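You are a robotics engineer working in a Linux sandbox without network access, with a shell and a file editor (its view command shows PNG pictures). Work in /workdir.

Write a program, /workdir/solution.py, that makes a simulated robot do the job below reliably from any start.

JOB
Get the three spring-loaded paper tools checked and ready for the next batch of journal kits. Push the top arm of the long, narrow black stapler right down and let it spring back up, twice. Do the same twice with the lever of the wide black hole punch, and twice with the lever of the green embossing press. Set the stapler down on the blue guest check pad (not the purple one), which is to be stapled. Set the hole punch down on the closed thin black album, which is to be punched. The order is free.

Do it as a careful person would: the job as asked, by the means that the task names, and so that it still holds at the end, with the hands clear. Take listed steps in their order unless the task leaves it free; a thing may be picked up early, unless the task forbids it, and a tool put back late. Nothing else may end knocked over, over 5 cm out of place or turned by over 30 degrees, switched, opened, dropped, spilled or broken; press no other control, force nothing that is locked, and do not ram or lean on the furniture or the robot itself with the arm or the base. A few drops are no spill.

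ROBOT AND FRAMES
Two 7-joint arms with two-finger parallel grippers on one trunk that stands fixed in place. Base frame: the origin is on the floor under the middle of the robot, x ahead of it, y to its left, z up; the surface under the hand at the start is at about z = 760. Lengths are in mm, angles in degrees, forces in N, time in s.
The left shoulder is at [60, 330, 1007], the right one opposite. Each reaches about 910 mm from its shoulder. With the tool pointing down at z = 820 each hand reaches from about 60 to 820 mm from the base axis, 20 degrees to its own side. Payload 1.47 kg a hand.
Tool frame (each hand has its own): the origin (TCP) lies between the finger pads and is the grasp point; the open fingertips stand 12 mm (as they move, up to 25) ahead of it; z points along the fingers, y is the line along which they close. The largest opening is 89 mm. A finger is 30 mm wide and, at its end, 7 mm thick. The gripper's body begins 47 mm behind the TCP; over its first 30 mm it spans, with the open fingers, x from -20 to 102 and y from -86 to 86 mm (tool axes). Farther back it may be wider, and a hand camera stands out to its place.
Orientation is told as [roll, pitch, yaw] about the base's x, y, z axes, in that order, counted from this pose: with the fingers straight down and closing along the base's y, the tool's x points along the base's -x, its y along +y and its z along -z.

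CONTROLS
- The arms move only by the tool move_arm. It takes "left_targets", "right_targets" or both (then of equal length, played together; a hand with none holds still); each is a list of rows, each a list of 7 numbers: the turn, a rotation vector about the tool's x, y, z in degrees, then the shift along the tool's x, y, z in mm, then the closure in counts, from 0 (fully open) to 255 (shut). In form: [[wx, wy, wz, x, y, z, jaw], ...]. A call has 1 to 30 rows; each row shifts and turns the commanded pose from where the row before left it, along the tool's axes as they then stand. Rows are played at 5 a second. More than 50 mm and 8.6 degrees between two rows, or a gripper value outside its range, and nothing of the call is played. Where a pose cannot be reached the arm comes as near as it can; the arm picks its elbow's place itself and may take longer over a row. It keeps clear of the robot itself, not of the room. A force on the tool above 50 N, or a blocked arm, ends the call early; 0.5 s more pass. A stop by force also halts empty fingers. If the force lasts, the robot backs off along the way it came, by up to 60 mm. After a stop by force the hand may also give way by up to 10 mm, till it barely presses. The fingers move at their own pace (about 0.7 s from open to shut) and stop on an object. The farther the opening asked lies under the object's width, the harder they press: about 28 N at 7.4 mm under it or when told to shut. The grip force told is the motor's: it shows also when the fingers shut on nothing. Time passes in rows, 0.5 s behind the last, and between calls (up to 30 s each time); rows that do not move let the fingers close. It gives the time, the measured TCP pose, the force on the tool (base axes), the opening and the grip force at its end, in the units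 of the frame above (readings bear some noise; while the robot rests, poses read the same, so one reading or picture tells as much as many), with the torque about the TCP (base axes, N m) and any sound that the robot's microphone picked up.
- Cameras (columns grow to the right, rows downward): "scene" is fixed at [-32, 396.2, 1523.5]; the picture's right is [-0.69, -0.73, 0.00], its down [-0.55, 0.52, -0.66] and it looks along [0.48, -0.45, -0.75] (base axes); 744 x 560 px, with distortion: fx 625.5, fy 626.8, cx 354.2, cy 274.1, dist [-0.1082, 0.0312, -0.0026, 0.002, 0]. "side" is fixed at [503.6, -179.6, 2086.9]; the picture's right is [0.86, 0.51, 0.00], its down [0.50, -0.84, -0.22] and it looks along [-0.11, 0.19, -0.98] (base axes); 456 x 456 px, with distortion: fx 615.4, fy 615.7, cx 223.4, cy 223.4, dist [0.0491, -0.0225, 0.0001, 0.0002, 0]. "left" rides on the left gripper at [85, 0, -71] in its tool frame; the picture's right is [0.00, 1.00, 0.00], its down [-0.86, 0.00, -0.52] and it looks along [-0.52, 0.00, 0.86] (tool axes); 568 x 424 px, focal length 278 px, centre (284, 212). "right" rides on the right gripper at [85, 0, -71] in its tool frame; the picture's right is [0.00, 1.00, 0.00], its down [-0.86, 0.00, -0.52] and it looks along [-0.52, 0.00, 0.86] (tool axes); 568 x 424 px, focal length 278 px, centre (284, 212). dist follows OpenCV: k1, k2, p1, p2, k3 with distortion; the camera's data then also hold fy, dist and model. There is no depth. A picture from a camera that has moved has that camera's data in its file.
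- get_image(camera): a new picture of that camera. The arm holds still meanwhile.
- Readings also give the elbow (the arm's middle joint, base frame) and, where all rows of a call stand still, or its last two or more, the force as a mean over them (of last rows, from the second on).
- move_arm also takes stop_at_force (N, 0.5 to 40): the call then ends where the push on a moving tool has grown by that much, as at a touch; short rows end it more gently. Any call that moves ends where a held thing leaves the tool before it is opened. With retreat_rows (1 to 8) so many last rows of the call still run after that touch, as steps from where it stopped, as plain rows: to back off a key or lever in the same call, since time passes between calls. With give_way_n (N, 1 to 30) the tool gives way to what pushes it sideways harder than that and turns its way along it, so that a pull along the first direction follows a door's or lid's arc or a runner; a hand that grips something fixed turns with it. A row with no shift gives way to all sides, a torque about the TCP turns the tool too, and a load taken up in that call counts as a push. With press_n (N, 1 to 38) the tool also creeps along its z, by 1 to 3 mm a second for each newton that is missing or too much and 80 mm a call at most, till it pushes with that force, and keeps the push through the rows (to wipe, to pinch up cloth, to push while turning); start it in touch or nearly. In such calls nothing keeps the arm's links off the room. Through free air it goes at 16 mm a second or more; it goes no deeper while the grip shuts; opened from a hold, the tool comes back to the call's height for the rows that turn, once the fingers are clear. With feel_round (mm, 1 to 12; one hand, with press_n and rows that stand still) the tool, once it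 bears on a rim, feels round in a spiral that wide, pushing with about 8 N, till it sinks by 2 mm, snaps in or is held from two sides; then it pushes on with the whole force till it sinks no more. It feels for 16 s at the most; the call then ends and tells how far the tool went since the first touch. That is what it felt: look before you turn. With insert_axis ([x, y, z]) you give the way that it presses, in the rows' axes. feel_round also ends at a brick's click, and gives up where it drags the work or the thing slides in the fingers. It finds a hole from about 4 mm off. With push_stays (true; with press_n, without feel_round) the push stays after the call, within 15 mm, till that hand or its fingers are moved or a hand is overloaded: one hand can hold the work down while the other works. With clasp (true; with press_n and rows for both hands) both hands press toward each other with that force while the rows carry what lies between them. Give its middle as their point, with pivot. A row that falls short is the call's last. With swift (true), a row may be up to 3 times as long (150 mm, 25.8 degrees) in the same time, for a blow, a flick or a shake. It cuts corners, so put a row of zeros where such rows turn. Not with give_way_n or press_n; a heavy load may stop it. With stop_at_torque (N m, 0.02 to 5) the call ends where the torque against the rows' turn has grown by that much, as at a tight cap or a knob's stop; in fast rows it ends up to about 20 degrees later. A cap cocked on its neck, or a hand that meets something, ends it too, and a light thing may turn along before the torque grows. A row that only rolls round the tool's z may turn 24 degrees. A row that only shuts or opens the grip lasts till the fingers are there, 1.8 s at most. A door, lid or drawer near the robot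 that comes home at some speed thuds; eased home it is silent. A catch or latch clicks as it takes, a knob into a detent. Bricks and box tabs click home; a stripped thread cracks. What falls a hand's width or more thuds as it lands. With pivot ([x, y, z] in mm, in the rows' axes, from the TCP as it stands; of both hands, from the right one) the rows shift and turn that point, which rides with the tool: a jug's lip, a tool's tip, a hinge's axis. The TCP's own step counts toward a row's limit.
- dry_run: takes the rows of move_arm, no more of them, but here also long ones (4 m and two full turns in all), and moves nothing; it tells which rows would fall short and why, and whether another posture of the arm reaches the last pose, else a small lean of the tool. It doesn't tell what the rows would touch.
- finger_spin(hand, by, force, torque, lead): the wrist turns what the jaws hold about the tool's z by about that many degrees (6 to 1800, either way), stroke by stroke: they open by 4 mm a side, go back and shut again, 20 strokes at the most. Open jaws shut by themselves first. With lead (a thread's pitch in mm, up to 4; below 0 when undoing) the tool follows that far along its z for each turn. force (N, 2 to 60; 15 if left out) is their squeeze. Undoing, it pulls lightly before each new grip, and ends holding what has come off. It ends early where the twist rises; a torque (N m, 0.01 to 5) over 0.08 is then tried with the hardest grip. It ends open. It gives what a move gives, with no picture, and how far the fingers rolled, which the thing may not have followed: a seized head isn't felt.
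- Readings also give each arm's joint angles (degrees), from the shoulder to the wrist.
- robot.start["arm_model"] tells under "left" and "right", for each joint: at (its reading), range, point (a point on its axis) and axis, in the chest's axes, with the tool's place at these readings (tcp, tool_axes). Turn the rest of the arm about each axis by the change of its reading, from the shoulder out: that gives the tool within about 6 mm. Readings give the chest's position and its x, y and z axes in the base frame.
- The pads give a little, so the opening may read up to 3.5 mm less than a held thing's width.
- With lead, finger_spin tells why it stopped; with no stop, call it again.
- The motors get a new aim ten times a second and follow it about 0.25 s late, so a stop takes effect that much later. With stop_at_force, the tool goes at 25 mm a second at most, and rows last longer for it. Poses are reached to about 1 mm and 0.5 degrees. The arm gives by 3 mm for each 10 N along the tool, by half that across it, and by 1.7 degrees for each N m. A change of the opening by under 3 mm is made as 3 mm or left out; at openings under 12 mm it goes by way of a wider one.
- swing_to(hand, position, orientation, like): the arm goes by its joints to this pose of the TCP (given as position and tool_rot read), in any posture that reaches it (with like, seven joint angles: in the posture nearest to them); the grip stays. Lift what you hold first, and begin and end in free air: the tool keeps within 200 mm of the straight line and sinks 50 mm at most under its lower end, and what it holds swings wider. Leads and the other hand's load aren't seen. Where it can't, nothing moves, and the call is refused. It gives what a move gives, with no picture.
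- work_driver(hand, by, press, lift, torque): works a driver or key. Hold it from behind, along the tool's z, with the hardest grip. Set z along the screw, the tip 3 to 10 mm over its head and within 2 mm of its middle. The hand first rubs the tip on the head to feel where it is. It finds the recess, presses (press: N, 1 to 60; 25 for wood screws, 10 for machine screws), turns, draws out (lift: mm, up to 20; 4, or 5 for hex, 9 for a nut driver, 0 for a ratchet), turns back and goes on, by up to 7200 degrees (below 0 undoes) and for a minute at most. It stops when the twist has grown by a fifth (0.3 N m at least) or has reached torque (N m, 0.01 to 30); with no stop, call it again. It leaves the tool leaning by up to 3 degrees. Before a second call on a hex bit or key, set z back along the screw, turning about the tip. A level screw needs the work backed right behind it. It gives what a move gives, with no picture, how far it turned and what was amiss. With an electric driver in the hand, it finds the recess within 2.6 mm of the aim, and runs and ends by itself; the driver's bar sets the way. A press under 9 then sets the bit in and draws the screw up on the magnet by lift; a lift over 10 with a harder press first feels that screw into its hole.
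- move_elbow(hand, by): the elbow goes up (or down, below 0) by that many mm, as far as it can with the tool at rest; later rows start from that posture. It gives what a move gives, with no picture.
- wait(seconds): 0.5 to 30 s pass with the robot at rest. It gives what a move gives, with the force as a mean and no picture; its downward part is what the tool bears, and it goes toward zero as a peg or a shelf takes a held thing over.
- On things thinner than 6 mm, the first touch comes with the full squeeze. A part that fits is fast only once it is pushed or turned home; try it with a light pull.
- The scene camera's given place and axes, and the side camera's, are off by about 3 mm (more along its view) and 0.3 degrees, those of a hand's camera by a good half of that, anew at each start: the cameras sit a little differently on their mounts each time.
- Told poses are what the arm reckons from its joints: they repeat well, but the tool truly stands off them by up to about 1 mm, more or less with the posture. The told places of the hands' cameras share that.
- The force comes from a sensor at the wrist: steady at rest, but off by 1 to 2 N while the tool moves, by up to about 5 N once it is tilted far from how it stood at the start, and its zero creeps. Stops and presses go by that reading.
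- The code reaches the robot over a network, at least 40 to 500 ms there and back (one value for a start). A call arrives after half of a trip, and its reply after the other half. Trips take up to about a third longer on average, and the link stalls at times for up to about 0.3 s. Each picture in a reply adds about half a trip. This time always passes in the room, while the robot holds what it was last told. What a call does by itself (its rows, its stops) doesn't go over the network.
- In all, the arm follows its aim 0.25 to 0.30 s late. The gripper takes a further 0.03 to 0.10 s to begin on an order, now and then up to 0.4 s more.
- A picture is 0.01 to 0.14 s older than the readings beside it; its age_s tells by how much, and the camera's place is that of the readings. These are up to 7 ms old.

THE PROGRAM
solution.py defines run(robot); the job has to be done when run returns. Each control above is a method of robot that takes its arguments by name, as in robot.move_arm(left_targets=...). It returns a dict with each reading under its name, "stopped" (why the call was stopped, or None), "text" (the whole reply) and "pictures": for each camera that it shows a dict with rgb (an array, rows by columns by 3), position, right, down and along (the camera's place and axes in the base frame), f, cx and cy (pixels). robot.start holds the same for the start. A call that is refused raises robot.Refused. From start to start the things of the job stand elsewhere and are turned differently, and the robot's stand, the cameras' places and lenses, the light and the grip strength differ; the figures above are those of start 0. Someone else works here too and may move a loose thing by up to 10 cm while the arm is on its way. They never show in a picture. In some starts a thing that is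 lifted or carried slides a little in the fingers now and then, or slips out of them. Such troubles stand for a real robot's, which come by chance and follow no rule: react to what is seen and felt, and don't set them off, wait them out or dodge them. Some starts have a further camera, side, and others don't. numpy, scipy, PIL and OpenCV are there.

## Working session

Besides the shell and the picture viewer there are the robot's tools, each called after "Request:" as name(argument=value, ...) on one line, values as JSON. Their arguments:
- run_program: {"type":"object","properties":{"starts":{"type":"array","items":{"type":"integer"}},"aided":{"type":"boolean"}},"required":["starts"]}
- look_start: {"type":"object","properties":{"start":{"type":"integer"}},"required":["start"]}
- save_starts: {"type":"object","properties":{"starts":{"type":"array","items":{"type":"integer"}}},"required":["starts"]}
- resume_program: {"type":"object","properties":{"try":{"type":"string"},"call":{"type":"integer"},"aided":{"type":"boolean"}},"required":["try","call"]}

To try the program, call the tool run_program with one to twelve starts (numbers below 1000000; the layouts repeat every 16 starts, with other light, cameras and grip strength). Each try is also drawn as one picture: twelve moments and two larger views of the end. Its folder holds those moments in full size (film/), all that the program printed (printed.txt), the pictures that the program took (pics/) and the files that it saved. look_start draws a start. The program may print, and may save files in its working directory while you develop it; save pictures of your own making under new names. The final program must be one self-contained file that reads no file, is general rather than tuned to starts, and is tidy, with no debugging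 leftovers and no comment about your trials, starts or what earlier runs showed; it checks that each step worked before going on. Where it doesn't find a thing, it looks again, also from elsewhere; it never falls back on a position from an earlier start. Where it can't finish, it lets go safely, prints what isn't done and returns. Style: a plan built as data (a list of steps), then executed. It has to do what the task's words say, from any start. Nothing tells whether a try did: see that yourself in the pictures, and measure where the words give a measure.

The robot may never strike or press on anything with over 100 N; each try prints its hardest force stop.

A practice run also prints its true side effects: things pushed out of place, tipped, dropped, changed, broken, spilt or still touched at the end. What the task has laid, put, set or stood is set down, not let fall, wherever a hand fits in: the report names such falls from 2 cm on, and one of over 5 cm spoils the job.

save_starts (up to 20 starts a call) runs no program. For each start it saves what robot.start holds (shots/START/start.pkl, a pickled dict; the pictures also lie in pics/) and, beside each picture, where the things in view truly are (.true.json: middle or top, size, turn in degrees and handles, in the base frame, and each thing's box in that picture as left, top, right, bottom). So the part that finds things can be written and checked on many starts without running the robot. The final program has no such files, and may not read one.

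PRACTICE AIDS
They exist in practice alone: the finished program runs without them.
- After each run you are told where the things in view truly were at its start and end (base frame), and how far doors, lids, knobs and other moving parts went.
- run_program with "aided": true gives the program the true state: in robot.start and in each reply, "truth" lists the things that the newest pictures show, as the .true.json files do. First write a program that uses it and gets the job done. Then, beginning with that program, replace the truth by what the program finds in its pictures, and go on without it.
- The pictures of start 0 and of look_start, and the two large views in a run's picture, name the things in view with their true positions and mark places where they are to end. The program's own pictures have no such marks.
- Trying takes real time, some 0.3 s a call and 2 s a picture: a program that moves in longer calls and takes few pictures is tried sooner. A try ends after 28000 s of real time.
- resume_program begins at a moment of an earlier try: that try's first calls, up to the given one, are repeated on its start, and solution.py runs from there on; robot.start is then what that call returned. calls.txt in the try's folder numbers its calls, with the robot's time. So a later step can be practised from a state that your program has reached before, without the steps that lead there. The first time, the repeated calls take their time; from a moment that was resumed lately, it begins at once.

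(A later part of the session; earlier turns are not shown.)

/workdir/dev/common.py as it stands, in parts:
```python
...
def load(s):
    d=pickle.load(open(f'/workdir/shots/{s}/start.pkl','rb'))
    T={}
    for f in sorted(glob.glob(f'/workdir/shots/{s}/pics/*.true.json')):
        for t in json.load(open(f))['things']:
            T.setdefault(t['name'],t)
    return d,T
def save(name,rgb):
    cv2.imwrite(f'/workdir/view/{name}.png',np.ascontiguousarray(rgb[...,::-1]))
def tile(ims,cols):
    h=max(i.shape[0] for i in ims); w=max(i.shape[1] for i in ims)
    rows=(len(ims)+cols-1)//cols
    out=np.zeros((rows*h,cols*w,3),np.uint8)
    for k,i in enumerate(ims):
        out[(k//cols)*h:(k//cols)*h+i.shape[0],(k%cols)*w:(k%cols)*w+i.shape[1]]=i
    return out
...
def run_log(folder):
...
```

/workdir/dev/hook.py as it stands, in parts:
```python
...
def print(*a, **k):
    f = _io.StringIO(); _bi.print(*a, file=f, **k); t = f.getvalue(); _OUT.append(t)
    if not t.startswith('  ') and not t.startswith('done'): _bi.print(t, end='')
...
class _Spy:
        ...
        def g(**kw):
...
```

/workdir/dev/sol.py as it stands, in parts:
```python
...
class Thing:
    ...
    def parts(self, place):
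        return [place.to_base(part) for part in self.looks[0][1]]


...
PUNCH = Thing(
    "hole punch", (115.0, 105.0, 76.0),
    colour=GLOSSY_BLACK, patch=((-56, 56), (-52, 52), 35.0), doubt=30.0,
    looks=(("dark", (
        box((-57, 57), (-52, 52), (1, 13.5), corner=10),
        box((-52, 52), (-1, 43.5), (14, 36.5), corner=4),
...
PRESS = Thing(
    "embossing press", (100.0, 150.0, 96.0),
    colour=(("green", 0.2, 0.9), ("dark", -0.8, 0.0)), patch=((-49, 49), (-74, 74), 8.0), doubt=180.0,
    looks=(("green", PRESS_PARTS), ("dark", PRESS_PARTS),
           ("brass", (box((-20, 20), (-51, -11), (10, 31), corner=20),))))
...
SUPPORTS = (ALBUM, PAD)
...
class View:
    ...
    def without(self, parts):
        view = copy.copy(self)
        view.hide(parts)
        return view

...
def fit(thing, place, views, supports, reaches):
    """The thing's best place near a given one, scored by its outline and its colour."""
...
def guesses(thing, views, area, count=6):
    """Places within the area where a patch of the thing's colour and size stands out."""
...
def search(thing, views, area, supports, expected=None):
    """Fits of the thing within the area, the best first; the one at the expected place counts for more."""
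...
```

```bash
cd /workdir && tail -n 110 runs/010_start44/dev.txt | cut -c1-250
```

```text
   108.7 move_ r n=5 p=[ 429.7 -328.7  849.9] F=[-6.6  0.9 17.7] T=[0.01, 0.16, -0.02] w=0.0   
   111.2 move_ r n=9 p=[ 429.5 -328.5  870.5] F=[ 1.7 -0.4  1.8] T=[0.03, -0.06, 0.0] w=0.0   
   113.4 move_ r n=8 p=[ 428.7 -329.3  897.7] F=[-0.1 -0.1  0. ] T=[-0.02, -0.03, 0.0] w=0.0   
   114.9 move_ r n=4 p=[ 427.6 -328.4  980.1] F=[-0.3 -0.2  0.1] T=[0.01, -0.03, 0.0] w=0.0   
   116.8 swing r n=0 p=[ 379.7 -450.6 1130.3] F=[ 0.  -1.  -0.3] T=[0.07, -0.04, 0.08] w=0.0 [ -43.  -27.  -13.  133.   54.   93. -110.]  
  see#19 black alb v4 (652,-228,760,1) 1.11/0.58 err 0.5,1.9,0.6
  see#19 blue gues v4 (731,-44,768,-126) 0.94/0.63 err 0.9,3.0,0.4
  see#19 embossing v4 (486,-328,760,-89) 0.81/0.41 err 1.2,2.1,0.7
  see#19 hole punc v4 (484,-115,760,20) 1.00/0.48 err 1.1,1.3,-0.4
  see#19 stapler v4 (372,154,760,-114) 0.96/0.61 err -0.9,0.8,-0.2
  REFUSED swing_to it found no way there; nothing moved
   126.9 swing l n=0 p=[ 388.2 -126.7  979.5] F=[-0.2 -0.3  0. ] T=[0.03, -0.03, 0.04] w=0.0 [ 60.  20.  16. 103. -64.  79. 122.]  
   128.6 move_ l n=3 p=[ 388.1 -126.8  980.1] F=[-0.1 -0.7  0. ] T=[0.07, -0.02, 0.09] w=62.4   
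  see#20 hole punc v1 (484,-115,760,20) 0.79/0.67 err 0.6,1.3,-0.1
   130.6 move_ l n=3 p=[ 387.9 -126.5  909.9] F=[-0.3 -0.7  0.2] T=[0.05, -0.02, 0.08] w=62.4   
  see#21 hole punc v1 (484,-115,760,20) 0.78/0.46 err 0.9,1.3,-0.4
   136.1 move_ l n=3 p=[ 388.2 -126.4  804.7] F=[-0.2 -0.8 -0.1] T=[0.08, -0.05, 0.08] w=62.4    | ho [ 483. -116.  779.] y20 t0 f760
  see#22 hole punc v1 (482,-115,760,21) 0.81/0.26 err -1.2,0.6,0.9
   139.6 move_ l n=5 p=[ 417.  -116.9  804.2] F=[-0.5 -0.9 -0.3] T=[0.08, -0.05, 0.08] w=62.4    | ho [ 483. -116.  779.] y20 t0 f760
   141.2 move_ l n=3 p=[ 416.6 -116.9  804.2] F=[-1.9 -1.5  0. ] T=[0.07, -0.11, 0.0] w=44.1    | ho [ 486. -114.  779.] y21 t0 f760
   143.3 move_ l n=4 p=[ 417.4 -116.7  825.9] F=[-0.2 -0.8 -3.8] T=[0.05, 0.22, 0.09] w=44.1    | ho [ 486. -114.  801.] y21 t0 f781
   152.8 move_ l n=14 p=[ 591.2 -207.   836.1] F=[-0.2 -0.7 -3.6] T=[0.13, 0.23, 0.08] w=44.1    | ho [ 657. -229.  811.] y1 t0 f791
  see#26 black alb v4 (652,-229,760,1) 1.11/0.49 err -0.2,1.1,0.6
   155.6 move_ l n=4 p=[ 591.2 -207.   820.2] F=[-0.1 -0.8 -3.6] T=[0.13, 0.24, 0.11] w=44.1    | ho [ 657. -228.  795.] y1 t0 f775
   157.1 move_ l n=4 p=[ 591.4 -206.6  818.1] F=[-0.2 -0.8 -3.7] T=[0.13, 0.22, 0.1] w=44.1    | ho [ 657. -228.  793.] y1 t0 f773
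   158.5 move_ l n=4 p=[ 591.5 -206.3  816.4] F=[-0.3 -0.7 -2.5] T=[0.17, 0.09, 0.12] w=44.1    | ho [ 657. -228.  791.] y1 t0 f772
   160.0 move_ l n=4 p=[ 591.4 -206.4  816.2] F=[-0.2 -1.1  1.4] T=[0.26, 0.07, 0.11] w=44.1    | ho [ 657. -228.  791.] y1 t0 f772
   162.3 move_ l n=3 p=[ 591.4 -206.1  816.2] F=[-0.1 -0.9  0. ] T=[0.07, -0.03, 0.1] w=61.5    | ho [ 657. -228.  791.] y0 t0 f772
   164.7 move_ l n=2 p=[ 548.2 -207.8  814.8] F=[-0.1 -0.7  0. ] T=[0.05, -0.02, 0.1] w=61.5   
   166.8 move_ l n=7 p=[ 547.9 -207.2  980.3] F=[-0.1 -0.8 -0.2] T=[0.06, -0.04, 0.09] w=61.5   
   171.8 swing l n=0 p=[ 379.7  450.  1129.7] F=[ 0.  -0.5  0.2] T=[0.05, -0.01, 0.04] w=61.5 [ -43.  -27.  -13.  133.   54.   93. -110.]  
  see#30 black alb v4 (652,-229,760,1) 1.13/0.22 err 0.5,1.1,0.6
  see#30 blue gues v4 (731,-44,768,-126) 0.95/0.63 err 0.9,3.0,0.4
  see#30 embossing v4 (486,-328,760,-89) 0.80/0.41 err 1.2,2.1,0.7
  see#30 hole punc v4 (659,-225,772,-0) 0.64/0.39 err 2.2,2.6,-0.1
  see#30 stapler v4 (372,153,760,-114) 0.96/0.60 err -0.6,0.4,-0.2
   178.1 swing l n=0 p=[382.3 175.  980.2] F=[-0.2  0.1  0.3] T=[0.0, -0.04, 0.02] w=61.5 [  19.  -19.   -7.  136.   23.   70. -111.]  
   179.5 move_ l n=3 p=[382.4 175.1 980.2] F=[-0.1  0.1  0.3] T=[0.01, -0.03, 0.01] w=72.9   
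  see#31 stapler v1 (373,150,760,-114) 1.05/0.86 err -0.2,-2.7,-0.2
   181.2 move_ l n=3 p=[382.1 172.3 909.4] F=[-0.2  0.   0.1] T=[0.02, -0.05, 0.0] w=72.9   
  see#32 stapler v1 (372,150,760,-114) 0.92/0.67 err -0.6,-2.8,-0.2
   183.8 move_ l n=2 p=[382.1 172.  868.2] F=[-0.1 -0.1  0.4] T=[0.03, -0.04, 0.0] w=72.9    | st [373. 153. 776.] y-114 t0 f760
  see#33 stapler v1 (373,150,760,-114) 1.03/0.71 err -0.2,-2.7,0.1
   188.3 move_ l n=6 p=[373.6 154.2 803.8] F=[ 0.  -0.1  0.3] T=[0.02, -0.02, -0.01] w=72.9    | st [373. 153. 776.] y-114 t0 f760
   190.0 move_ l n=3 p=[373.6 154.2 803.9] F=[-0.1 -0.2  0.6] T=[0.05, -0.01, 0.02] w=35.3    | st [373. 153. 776.] y-114 t0 f760
   192.1 move_ l n=4 p=[374.1 153.6 826.1] F=[-0.3  0.1 -2.2] T=[0.02, -0.07, 0.02] w=35.3    | st [373. 152. 798.] y-114 t0 f782
   197.0 move_ l n=23 p=[448.5 113.1 838.3] F=[ 0.4 -1.   0.1] T=[0.01, -0.11, -0.06] w=35.7  stopped in row 6 (left hand): the force on the tool changed by as much as was asked; the commanded pose now lies on the row's line, as far along as the tool
   198.4 move_ l n=4 p=[448.7 114.2 833.3] F=[-2.1  1.1  5.5] T=[-0.01, 0.0, 0.01] w=35.7  stopped in row 1 (left hand): the force on the tool changed by as much as was asked; the commanded pose now lies on the row's line, as far along as the tool go
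   199.8 move_ l n=4 p=[448.7 114.2 833.1] F=[-1.7  1.6  6.1] T=[-0.02, -0.04, 0.0] w=35.7    | st [448. 113. 776.] y-98 t1 f760
   201.3 move_ l n=4 p=[448.8 114.5 831.4] F=[-2.   2.5  7.2] T=[0.01, -0.04, -0.01] w=35.7    | st [448. 113. 776.] y-98 t1 f760
   203.8 move_ l n=3 p=[448.6 114.1 832.4] F=[-0.2  0.1  0.2] T=[0.0, -0.04, 0.01] w=72.0    | st [448. 113. 776.] y-98 t0 f760
   207.9 move_ l n=3 p=[451.9 140.1 911.8] F=[-0.2  0.2  0. ] T=[-0.02, -0.04, 0.01] w=72.0   
set the stapler on the blue guest check pad: the stapler was stopped on its way: stopped in row 6 (left hand): the force on the tool changed by as much as was asked; the commanded pose now lies on the row's line, as far along as the tool got
   209.2 move_ l n=3 p=[451.5 139.9 978.6] F=[-0.1  0.  -0.2] T=[-0.01, -0.05, 0.01] w=72.0   
   211.3 swing l n=0 p=[ 380.1  449.7 1130. ] F=[-0.2 -0.3  0.2] T=[0.02, -0.04, 0.05] w=72.0 [ -44.  -27.  -12.  133.   54.   93. -110.]  
  see#37 black alb v4 (652,-229,760,1) 1.13/0.32 err 0.5,1.1,0.6
  see#37 blue gues v4 (731,-44,768,-126) 0.94/0.63 err 0.9,3.0,0.4
  see#37 embossing v4 (486,-328,760,-89) 0.81/0.41 err 1.2,2.1,0.7
  see#37 hole punc v4 (659,-225,772,-0) 0.64/0.39 err 2.2,2.6,-0.1
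  see#37 stapler v4 (448,114,760,-98) 1.01/0.71 err -0.1,1.2,0.2
   221.4 swing l n=0 p=[444.6  90.  980.6] F=[-0.4  0.1  0. ] T=[-0.01, -0.06, -0.02] w=72.0 [ 30.   7.  13. 107. -22.  82. 132.]  
  see#38 stapler v1 (447,112,760,-98) 1.02/0.85 err -1.1,-0.6,-0.3
   223.0 move_ l n=3 p=[443.2  89.  909.5] F=[-0.3 -0.4  0. ] T=[0.06, -0.07, -0.02] w=72.0   
  see#39 stapler v1 (446,112,760,-99) 0.90/0.67 err -1.5,-0.7,-0.6
   225.6 move_ l n=2 p=[442.   89.3 867.8] F=[-0.3 -0.3 -0.1] T=[0.05, -0.07, -0.02] w=72.0    | st [448. 113. 776.] y-98 t0 f760
  see#40 stapler v1 (447,112,760,-98) 0.95/0.67 err -1.2,-0.7,-0.3
   230.1 move_ l n=6 p=[445.1 109.2 803.2] F=[-0.3 -0.2 -0.2] T=[0.05, -0.06, -0.01] w=72.0    | st [448. 113. 776.] y-98 t0 f760
   231.7 move_ l n=3 p=[445.4 109.1 803.6] F=[ 0.4 -0.3  0.7] T=[0.1, -0.03, 0.0] w=35.3    | st [446. 113. 776.] y-98 t1 f760
   233.8 move_ l n=4 p=[445.2 108.9 825.5] F=[-0.2 -0.4 -2.5] T=[0.1, -0.06, -0.01] w=35.3    | st [446. 113. 798.] y-98 t1 f781
   239.4 move_ l n=24 p=[539.8  57.4 842.4] F=[-0.2 -1.7  2.2] T=[0.01, -0.07, 0.01] w=0.0  stopped in row 8 (left hand): the held thing left the tool; the commanded pose is now the measured one 
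   241.0 move_ l n=3 p=[539.6  59.1 841.4] F=[-0.4 -0.5 -0.2] T=[0.07, -0.08, 0.0] w=71.6    | st [544.  63. 776.] y-136 t0 f760
   245.2 move_ l n=3 p=[519.4  40.6 925. ] F=[-0.5 -0.5 -0.1] T=[0.07, -0.08, 0.01] w=71.6   
set the stapler on the blue guest check pad: the stapler slipped out of the fingers
   246.5 move_ l n=3 p=[519.4  41.1 978.1] F=[-0.3 -0.4 -0.3] T=[0.08, -0.07, 0.0] w=71.6   
   251.4 swing l n=0 p=[ 379.6  450.2 1130.3] F=[-0.2 -0.3  0.1] T=[0.02, -0.03, 0.05] w=71.6 [ -44.  -27.  -12.  133.   54.   94. -110.]  
  see#44 black alb v4 (652,-229,760,1) 1.13/0.31 err 0.5,1.1,0.6
  see#44 blue gues v4 (731,-44,768,-126) 0.94/0.63 err 0.9,3.0,0.4
  see#44 embossing v4 (486,-328,760,-89) 0.82/0.41 err 1.2,2.1,0.7
  see#44 hole punc v4 (659,-225,772,-0) 0.64/0.39 err 2.2,2.6,-0.1
  see#44 stapler v4 (543,65,760,-136) 1.02/0.71 err -0.9,2.2,-0.1
   260.6 swing l n=0 p=[525.4  48.3 980.7] F=[-0.3 -0.4 -0.1] T=[0.07, -0.06, 0.0] w=71.6 [ 33.  12.   8. 104. -29.  66.  97.]  
  see#45 stapler v1 (543,63,760,-136) 1.04/0.88 err -1.2,0.2,-0.4
   262.3 move_ l n=3 p=[525.7  46.3 909.1] F=[-0.4 -0.4  0.3] T=[0.05, -0.06, 0.0] w=71.6   
  see#46 stapler v1 (542,63,760,-136) 0.92/0.70 err -1.5,-0.1,-0.4
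   264.9 move_ l n=2 p=[525.3  46.  868. ] F=[-0.4 -0.5  0. ] T=[0.07, -0.08, 0.01] w=71.6    | st [544.  63. 776.] y-136 t0 f760
  see#47 stapler v1 (542,62,760,-137) 0.95/0.69 err -1.5,-0.9,-0.7
   269.4 move_ l n=6 p=[540.   59.3 803.3] F=[-0.4 -0.3  0. ] T=[0.05, -0.08, 0.0] w=71.6    | st [544.  63. 776.] y-136 t0 f760
   271.1 move_ l n=3 p=[540.1  59.3 803.5] F=[-0.5 -0.4  0. ] T=[0.04, -0.11, 0.01] w=35.3    | st [544.  63. 776.] y-136 t0 f760
   273.2 move_ l n=4 p=[540.3  58.9 824.5] F=[-0.4 -0.3 -2.3] T=[0.07, -0.07, 0.01] w=35.3    | st [544.  63. 797.] y-136 t0 f781
   283.5 move_ l n=18 p=[728.2 -42.  837.7] F=[-0.3 -0.3 -2. ] T=[0.05, -0.05, 0.03] w=35.3    | st [733. -45. 811.] y145 t0 f794
  see#51 blue gues v4 (731,-46,768,-126) 0.35/0.27 err 0.8,0.7,-0.4
   286.7 move_ l n=4 p=[728.6 -42.2 822.1] F=[-0.3 -0.2 -1.9] T=[0.04, -0.05, 0.02] w=35.3    | st [733. -46. 795.] y145 t0 f779
   288.2 move_ l n=4 p=[728.5 -42.2 820.5] F=[-0.3 -0.2 -1.8] T=[0.05, -0.04, 0.03] w=35.3    | st [733. -46. 793.] y145 t0 f777
   289.7 move_ l n=4 p=[728.7 -42.4 818.5] F=[-0.4 -0.2 -1.9] T=[0.06, -0.06, 0.02] w=35.3    | st [733. -46. 792.] y145 t0 f775
   291.1 move_ l n=4 p=[728.6 -42.4 817.3] F=[-0.2 -0.2 -0.8] T=[0.09, -0.01, 0.02] w=35.3    | st [733. -46. 790.] y145 t0 f774
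   292.6 move_ l n=4 p=[728.9 -42.6 816.5] F=[ 0.3 -0.7  2.9] T=[0.15, 0.01, 0.02] w=35.3    | st [733. -46. 789.] y145 t0 f773
   295.1 move_ l n=3 p=[728.6 -42.3 816.7] F=[-0.3 -0.2  0.3] T=[0.06, -0.04, 0.02] w=71.6    | st [733. -46. 790.] y145 t1 f773
   299.2 move_ l n=3 p=[706.4 -26.7 898.4] F=[-0.3 -0.4  0.1] T=[0.08, -0.06, 0.04] w=71.6   
   300.7 move_ l n=4 p=[706.1 -26.6 979.9] F=[-0.3 -0.3  0.1] T=[0.06, -0.05, 0.03] w=71.6   
   303.8 swing l n=0 p=[ 379.7  450.2 1130.5] F=[-0.2 -0.4  0.4] T=[0.07, -0.01, 0.06] w=71.6 [ -43.  -27.  -13.  133.   54.   93. -110.]  
  see#55 black alb v4 (652,-228,760,1) 1.13/0.31 err 0.5,1.7,0.6
  see#55 blue gues v4 (714,-34,768,-125) 0.50/0.39 err -16.1,13.5,1.0
  see#55 embossing v4 (486,-328,760,-89) 0.81/0.41 err 1.2,2.1,0.7
  see#55 hole punc v4 (659,-225,772,-0) 0.63/0.39 err 2.2,2.6,-0.1
  see#55 stapler v4 (732,-43,774,145) 1.08/0.69 err -0.8,2.7,0.1
done: work the lever of the stapler 2 times
done: work the lever of the hole punch 2 times
done: work the lever of the embossing press 2 times
done: set the hole punch on the black album
done: set the stapler on the blue guest check pad
```

```bash
cd /workdir && cat dev/t_look.py dev/bench.py; ls runs runs/010_start42
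```

```text
import sys; sys.path.insert(0,'/workdir/dev')
from common import *
from sol import *
th=globals()[sys.argv[1]]; ims=[]
for a in sys.argv[2:]:
  r,ks=a.split(':'); get,n=run_log(r)
  for k in map(int,ks.split(',')):
    v,rgb,T,c=get(k if k>0 else n+k); t=T[th.name]; f=improve(th,improve(th,t,[v],3).place,[v],1.2)
    ims.append(overlay(v,rgb,th,f.place,zoom=3,half=100))
    cv2.putText(ims[-1],f'{r[9:]}#{k} {c} {f.score:.2f}',(5,20),0,.55,(255,255,0),2)
save('a',tile(ims,5))
"""bench.py survey|close THING [module]: replays logged searches against the truth"""
import sys,time,re,importlib; sys.path.insert(0,'/workdir/dev')
from common import *
import sol
from sol import *
from multiprocessing import Pool
RUNS=sorted(os.path.basename(os.path.dirname(f)) for f in glob.glob('/workdir/runs/*/log.pkl'))
RUNS=[r for r in RUNS if not r.startswith('007')]
def text(r):
    f=f'/workdir/runs/{r}/dev.txt'
    return open(f if os.path.exists(f) else f'/workdir/runs/{r}/printed.txt').read()
def judge(th,res,t):
    good=lambda q:q.place.distance(t)<10 and abs(wrap(q.place.yaw-t.yaw,th.period))<8
    g=max([q for q in res if good(q)],key=lambda q:q.score,default=None)
    near=max([q.score for q in res if not good(q) and q.place.distance(t)<50]+[0]); far=max([q.score for q in res if q.place.distance(t)>=50]+[0])
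    return (g.score if g else 0,near,far,g.place.distance(t) if g else 0,abs(wrap(g.place.yaw-t.yaw,th.period)) if g else 0)
def sup(th,T): return {} if th in SUPPORTS else {o:replace(T[o.name],z=760+o.rests_at) for o in SUPPORTS if o.name in T}
def survey(a):
    r,name,side=a; th=getattr(sol,name); get,n=run_log(r); G=[get(k) for k in range(1,7)]
    if len({g[3] for g in G})<4: G=G[:5]
    T=G[-1][2]; views=[g[0] for g in G if side or g[3]!='side']
    cov=[p for o in THINGS[:THINGS.index(th)] if o not in SUPPORTS and o.name in T for p in o.parts(T[o.name])]
    return (r,)+judge(th,search(th,[v.without(cov) for v in views],th.area,sup(th,T)),T[th.name])
def close(a):
    r,name=a; th=getattr(sol,name); get,n=run_log(r); out=[]
    for k in map(int,re.findall(r'see#(\d+) '+th.name[:9]+' v1 ',text(r))):
        v,rgb,T,c=get(k); t=T[th.name]; t=replace(t,z=760.)
        cov=[p for o in THINGS if o not in (th,PAD,ALBUM) and o.name in T for p in o.parts(T[o.name])]; v=v.without(cov)
        res=search(th,[v],[(m-130,m+130) for m in (t.x,t.y)],sup(th,T))+[fit(th,replace(t,x=t.x+2,y=t.y-2,yaw=t.yaw+1),[v],sup(th,T),(8,3,1.2))]
        out.append((f'{r}#{k}',)+judge(th,res,t))
    return out
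if __name__=='__main__':
    t0=time.time()
    for name in sys.argv[2:]:
        with Pool(2) as P:
            if sys.argv[1]=='survey': R=P.map(survey,[(r,name,i%2) for i,r in enumerate(RUNS)])
            else: R=sum(P.map(close,[(r,name) for r in RUNS]),[])
        A=np.array([x[1:] for x in R]); ratio=A[:,0]/np.maximum(np.maximum(A[:,1],A[:,2]),.05)
        print(name,len(R),'true min/mean %.2f %.2f | near max %.2f far max %.2f | ratio min/10%%/med %.2f %.2f %.2f | err mean/max %.1f %.1f ang %.1f %.1f'%(A[:,0].min(),A[:,0].mean(),A[:,1].max(),A[:,2].max(),ratio.min(),np.percentile(ratio,10),np.median(ratio),A[:,3].mean(),A[:,3].max(),A[:,4].mean(),A[:,4].max()),'%.0fs'%(time.time()-t0))
        print('   worst:',' '.join('%s %.2f/%.2f/%.2f'%(R[i][0].replace('_start','s'),*A[i,:3]) for i in np.argsort(ratio)[:4]),flush=True)
runs:
002_start0
003_start0
004_start0
006_start0
007_start0
008_start1
008_start15
008_start2
008_start7
009_start19
009_start20
009_start21
009_start22
009_start24
009_start25
009_start27
009_start30
010_start38
010_start41
010_start42
010_start44

runs/010_start42:
calls.txt
dev.txt
film
film.png
log.pkl
pics
printed.txt
solution.py
```

```bash
cd /workdir && export OMP_NUM_THREADS=1 && python dev/t_look.py PUNCH 010_start42:1,2,3,4,5,6 010_start41:1,2,3,4 && python - <<'E'
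import sys; sys.path.insert(0,'/workdir/dev')
from common import *
from sol import *
get,n=run_log('010_start42'); G=[get(k) for k in range(1,7)]
save('b',tile([g[1] for g in G],3))
T=G[-1][2]; views=[g[0] for g in G]
cov=[p for p in PRESS.parts(T[PRESS.name])]
vs=[v.without(cov) for v in views]
sup={o:replace(T[o.name],z=760+o.rests_at) for o in SUPPORTS}
gs=guesses(PUNCH,vs,PUNCH.area)
print([(round(g.x),round(g.y),round(g.yaw)) for g in gs[::12]])
print(T[PUNCH.name], fit(PUNCH,T[PUNCH.name],vs,sup,(8,3,1.2)))
for q in search(PUNCH,vs,PUNCH.area,sup): print(q)
E
```

```text
[(475, 80, 168), (430, 410, 132), (705, -75, 12), (430, 350, 48), (200, 370, 120), (480, 20, 84)]
Place(x=487.0, y=134.0, z=760.0, yaw=-13.0, slope=(0.0, 0.0)) Sighting(place=Place(x=np.float64(486.7), y=np.float64(131.7), z=np.float64(760.0), yaw=np.float64(-12.400000000000006), slope=(0.0, 0.0)), score=np.float64(0.6636551107119049))
Sighting(place=Place(x=np.float64(688.125), y=np.float64(-85.0), z=np.float64(772.0), yaw=np.float64(-176.75), slope=(np.float64(-0.0), np.float64(-0.0))), score=np.float64(0.4564102798573517))
Sighting(place=Place(x=np.float64(688.125), y=np.float64(-85.0), z=np.float64(772.0), yaw=np.float64(-176.75), slope=(np.float64(-0.0), np.float64(-0.0))), score=np.float64(0.4564102798573517))
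Sighting(place=Place(x=np.float64(685.0), y=np.float64(-86.875), z=np.float64(772.0), yaw=np.float64(89.5), slope=(np.float64(-0.0), np.float64(-0.0))), score=np.float64(0.4186952385027498))
Sighting(place=Place(x=np.float64(685.0), y=np.float64(-86.875), z=np.float64(772.0), yaw=np.float64(89.5), slope=(np.float64(-0.0), np.float64(-0.0))), score=np.float64(0.4186952385027498))
Sighting(place=Place(x=np.float64(690.0), y=np.float64(-68.45), z=np.float64(772.0), yaw=np.float64(0.44999999999998863), slope=(np.float64(-0.0), np.float64(-0.0))), score=np.float64(0.3886662285832279))
Sighting(place=Place(x=np.float64(690.0), y=np.float64(-68.45), z=np.float64(772.0), yaw=np.float64(0.44999999999998863), slope=(np.float64(-0.0), np.float64(-0.0))), score=np.float64(0.3886662285832279))
Sighting(place=Place(x=np.float64(684.05), y=np.float64(-86.225), z=np.float64(772.0), yaw=np.float64(-84.875), slope=(np.float64(-0.0), np.float64(-0.0))), score=np.float64(0.3688306886315117))
Sighting(place=Place(x=np.float64(683.75), y=np.float64(-85.95), z=np.float64(772.0), yaw=np.float64(-85.15), slope=(np.float64(-0.0), np.float64(-0.0))), score=np.float64(0.3679657253234704))
```

View /workdir/view/b.png

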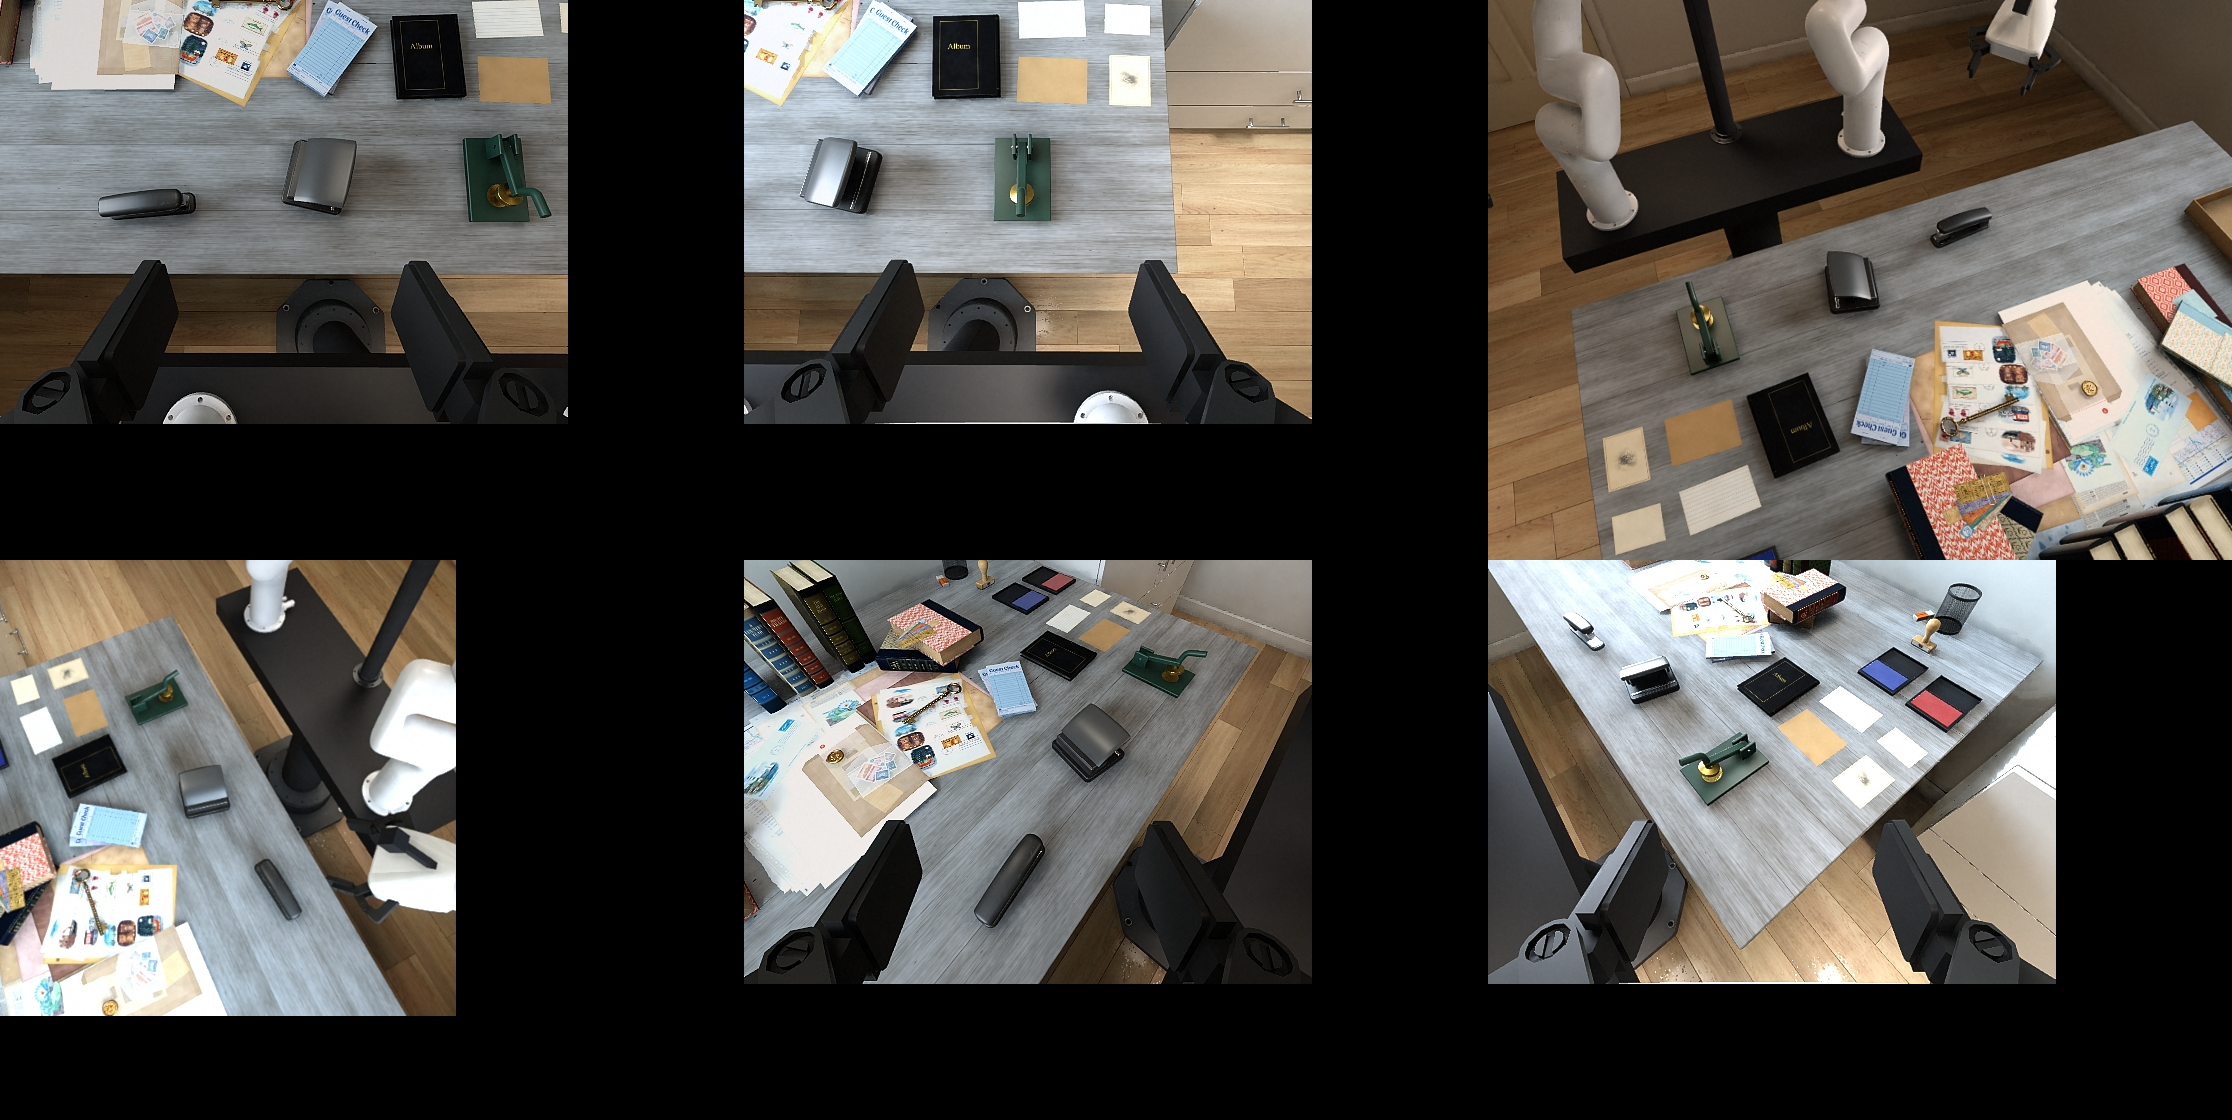

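View /workdir/view/a.png

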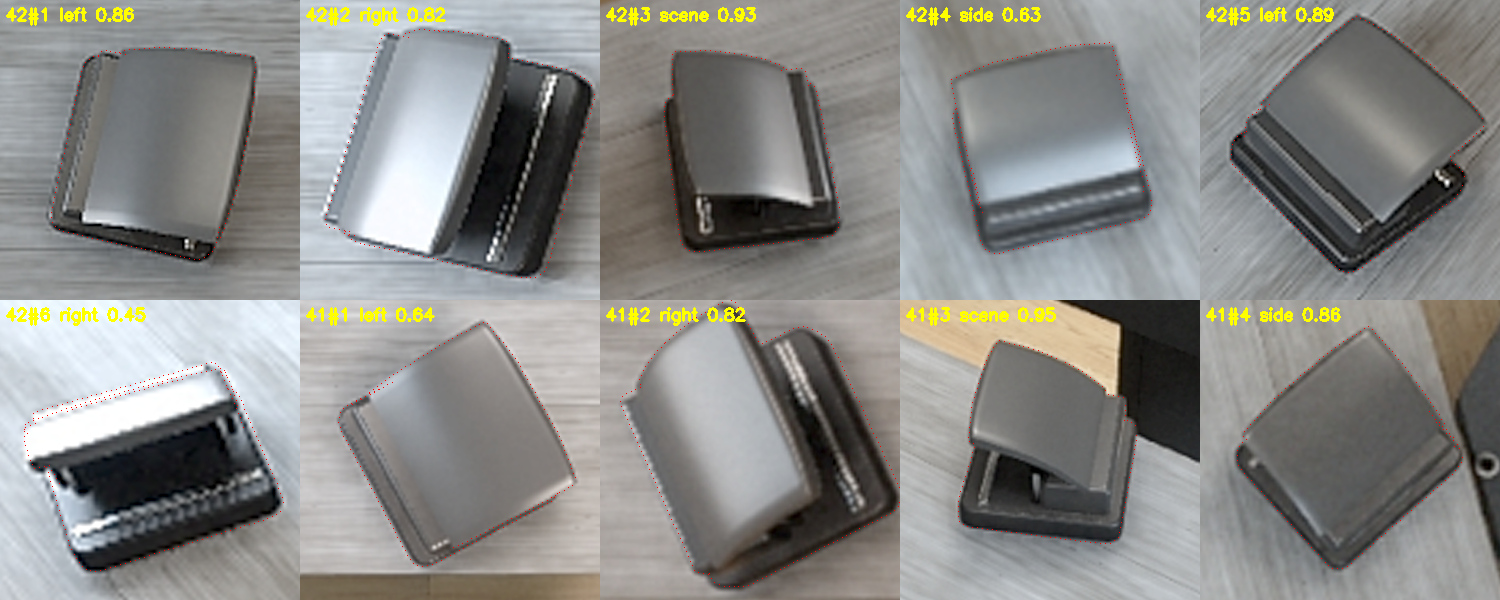

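```bash
cd /workdir && export OMP_NUM_THREADS=1 && python - <<'E'
import sys,glob,pickle,os,numpy as np
for f in sorted(glob.glob('runs/*/log.pkl')):
    start,log=pickle.load(open(f,'rb')); last={}; out=[]
    for k,(c,p,rd,T) in enumerate(log):
        for n,t in T.items():
            if n not in ('stapler','hole punch','black album','blue guest check pad','embossing press'): continue
            c3=np.array(t['centre'])
            if n in last and np.linalg.norm(c3-last[n])>8: out.append(f"#{k+1} {n[:7]} {np.linalg.norm(c3-last[n]):.0f}")
            last[n]=c3
    print(f[5:-8],out)
E
nproc; free -g | head -2
```

```text
007_start0 ['#46 stapler 325']
008_start1 ['#23 stapler 253']
008_start15 ['#23 stapler 249']
008_start2 ['#35 stapler 346']
008_start7 ['#29 stapler 212']
009_start19 ['#23 hole pu 411', '#30 stapler 206']
009_start20 ['#23 hole pu 233', '#30 stapler 366']
009_start21 ['#23 hole pu 288', '#30 stapler 463']
009_start22 ['#40 stapler 326']
009_start24 ['#28 hole pu 347', '#35 stapler 352']
009_start25 ['#40 stapler 384']
009_start27 ['#23 hole pu 167', '#30 stapler 419']
009_start30 ['#30 hole pu 414', '#37 stapler 393']
010_start38 ['#23 hole pu 376', '#27 hole pu 19', '#34 stapler 329', '#38 stapler 20']
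010_start41 ['#23 hole pu 322', '#27 hole pu 18', '#34 stapler 385', '#38 stapler 20']
010_start42 ['#24 stapler 434', '#28 stapler 20']
010_start44 ['#23 hole pu 210', '#27 hole pu 20', '#34 stapler 85', '#41 stapler 108', '#48 stapler 220', '#52 stapler 21']
1
               total        used        free      shared  buff/cache   available
Mem:               3           0           2           0           0           3
```

```bash
cd /workdir && export OMP_NUM_THREADS=1 && python - <<'E'
import sys,glob,pickle,os,numpy as np
for f in sorted(glob.glob('runs/*/log.pkl')):
    start,log=pickle.load(open(f,'rb')); out=[]
    T=log[-1][3]; T6=log[5][3]
    for t in start.get('truth',[]):
        n=t['name']
        if n in T6 and n!='guest check pad':
            TT=T6 if n in('stapler','hole punch') else T
            d=np.linalg.norm(np.subtract(t['centre'],TT[n]['centre']))
            if d>4: out.append((n,round(d)))
    print(f[5:-8],len(start.get('truth',[])),out)
E
cat runs/010_start44/printed.txt | head -20
```

```text
007_start0 16 [('stapler arm', 327), ('postage stamp', 24)]
008_start1 8 [('stapler arm', 252)]
008_start15 16 [('stapler arm', 250)]
008_start2 16 [('stapler arm', 348)]
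008_start7 11 [('stapler arm', 211)]
009_start19 8 [('stapler arm', 205), ('hole punch lever', 410)]
009_start20 10 [('stapler arm', 364), ('hole punch lever', 236)]
009_start21 13 [('stapler arm', 464), ('hole punch lever', 299)]
009_start22 8 [('stapler arm', 328)]
009_start24 8 [('stapler arm', 353), ('hole punch lever', 351)]
009_start25 10 [('stapler arm', 383)]
009_start27 15 [('stapler arm', 420), ('hole punch lever', 168)]
009_start30 9 [('stapler arm', 391), ('hole punch lever', 423)]
010_start38 8 [('stapler arm', 329), ('hole punch lever', 371)]
010_start41 10 [('stapler arm', 384), ('hole punch lever', 324)]
010_start42 14 [('stapler arm', 433)]
010_start44 10 [('stapler arm', 410), ('hole punch lever', 203)]
set the stapler on the blue guest check pad: the stapler was stopped on its way: stopped in row 6 (left hand): the force on the tool changed by as much as was asked; the commanded pose now lies on the row's line, as far along as the tool got
set the stapler on the blue guest check pad: the stapler slipped out of the fingers
```

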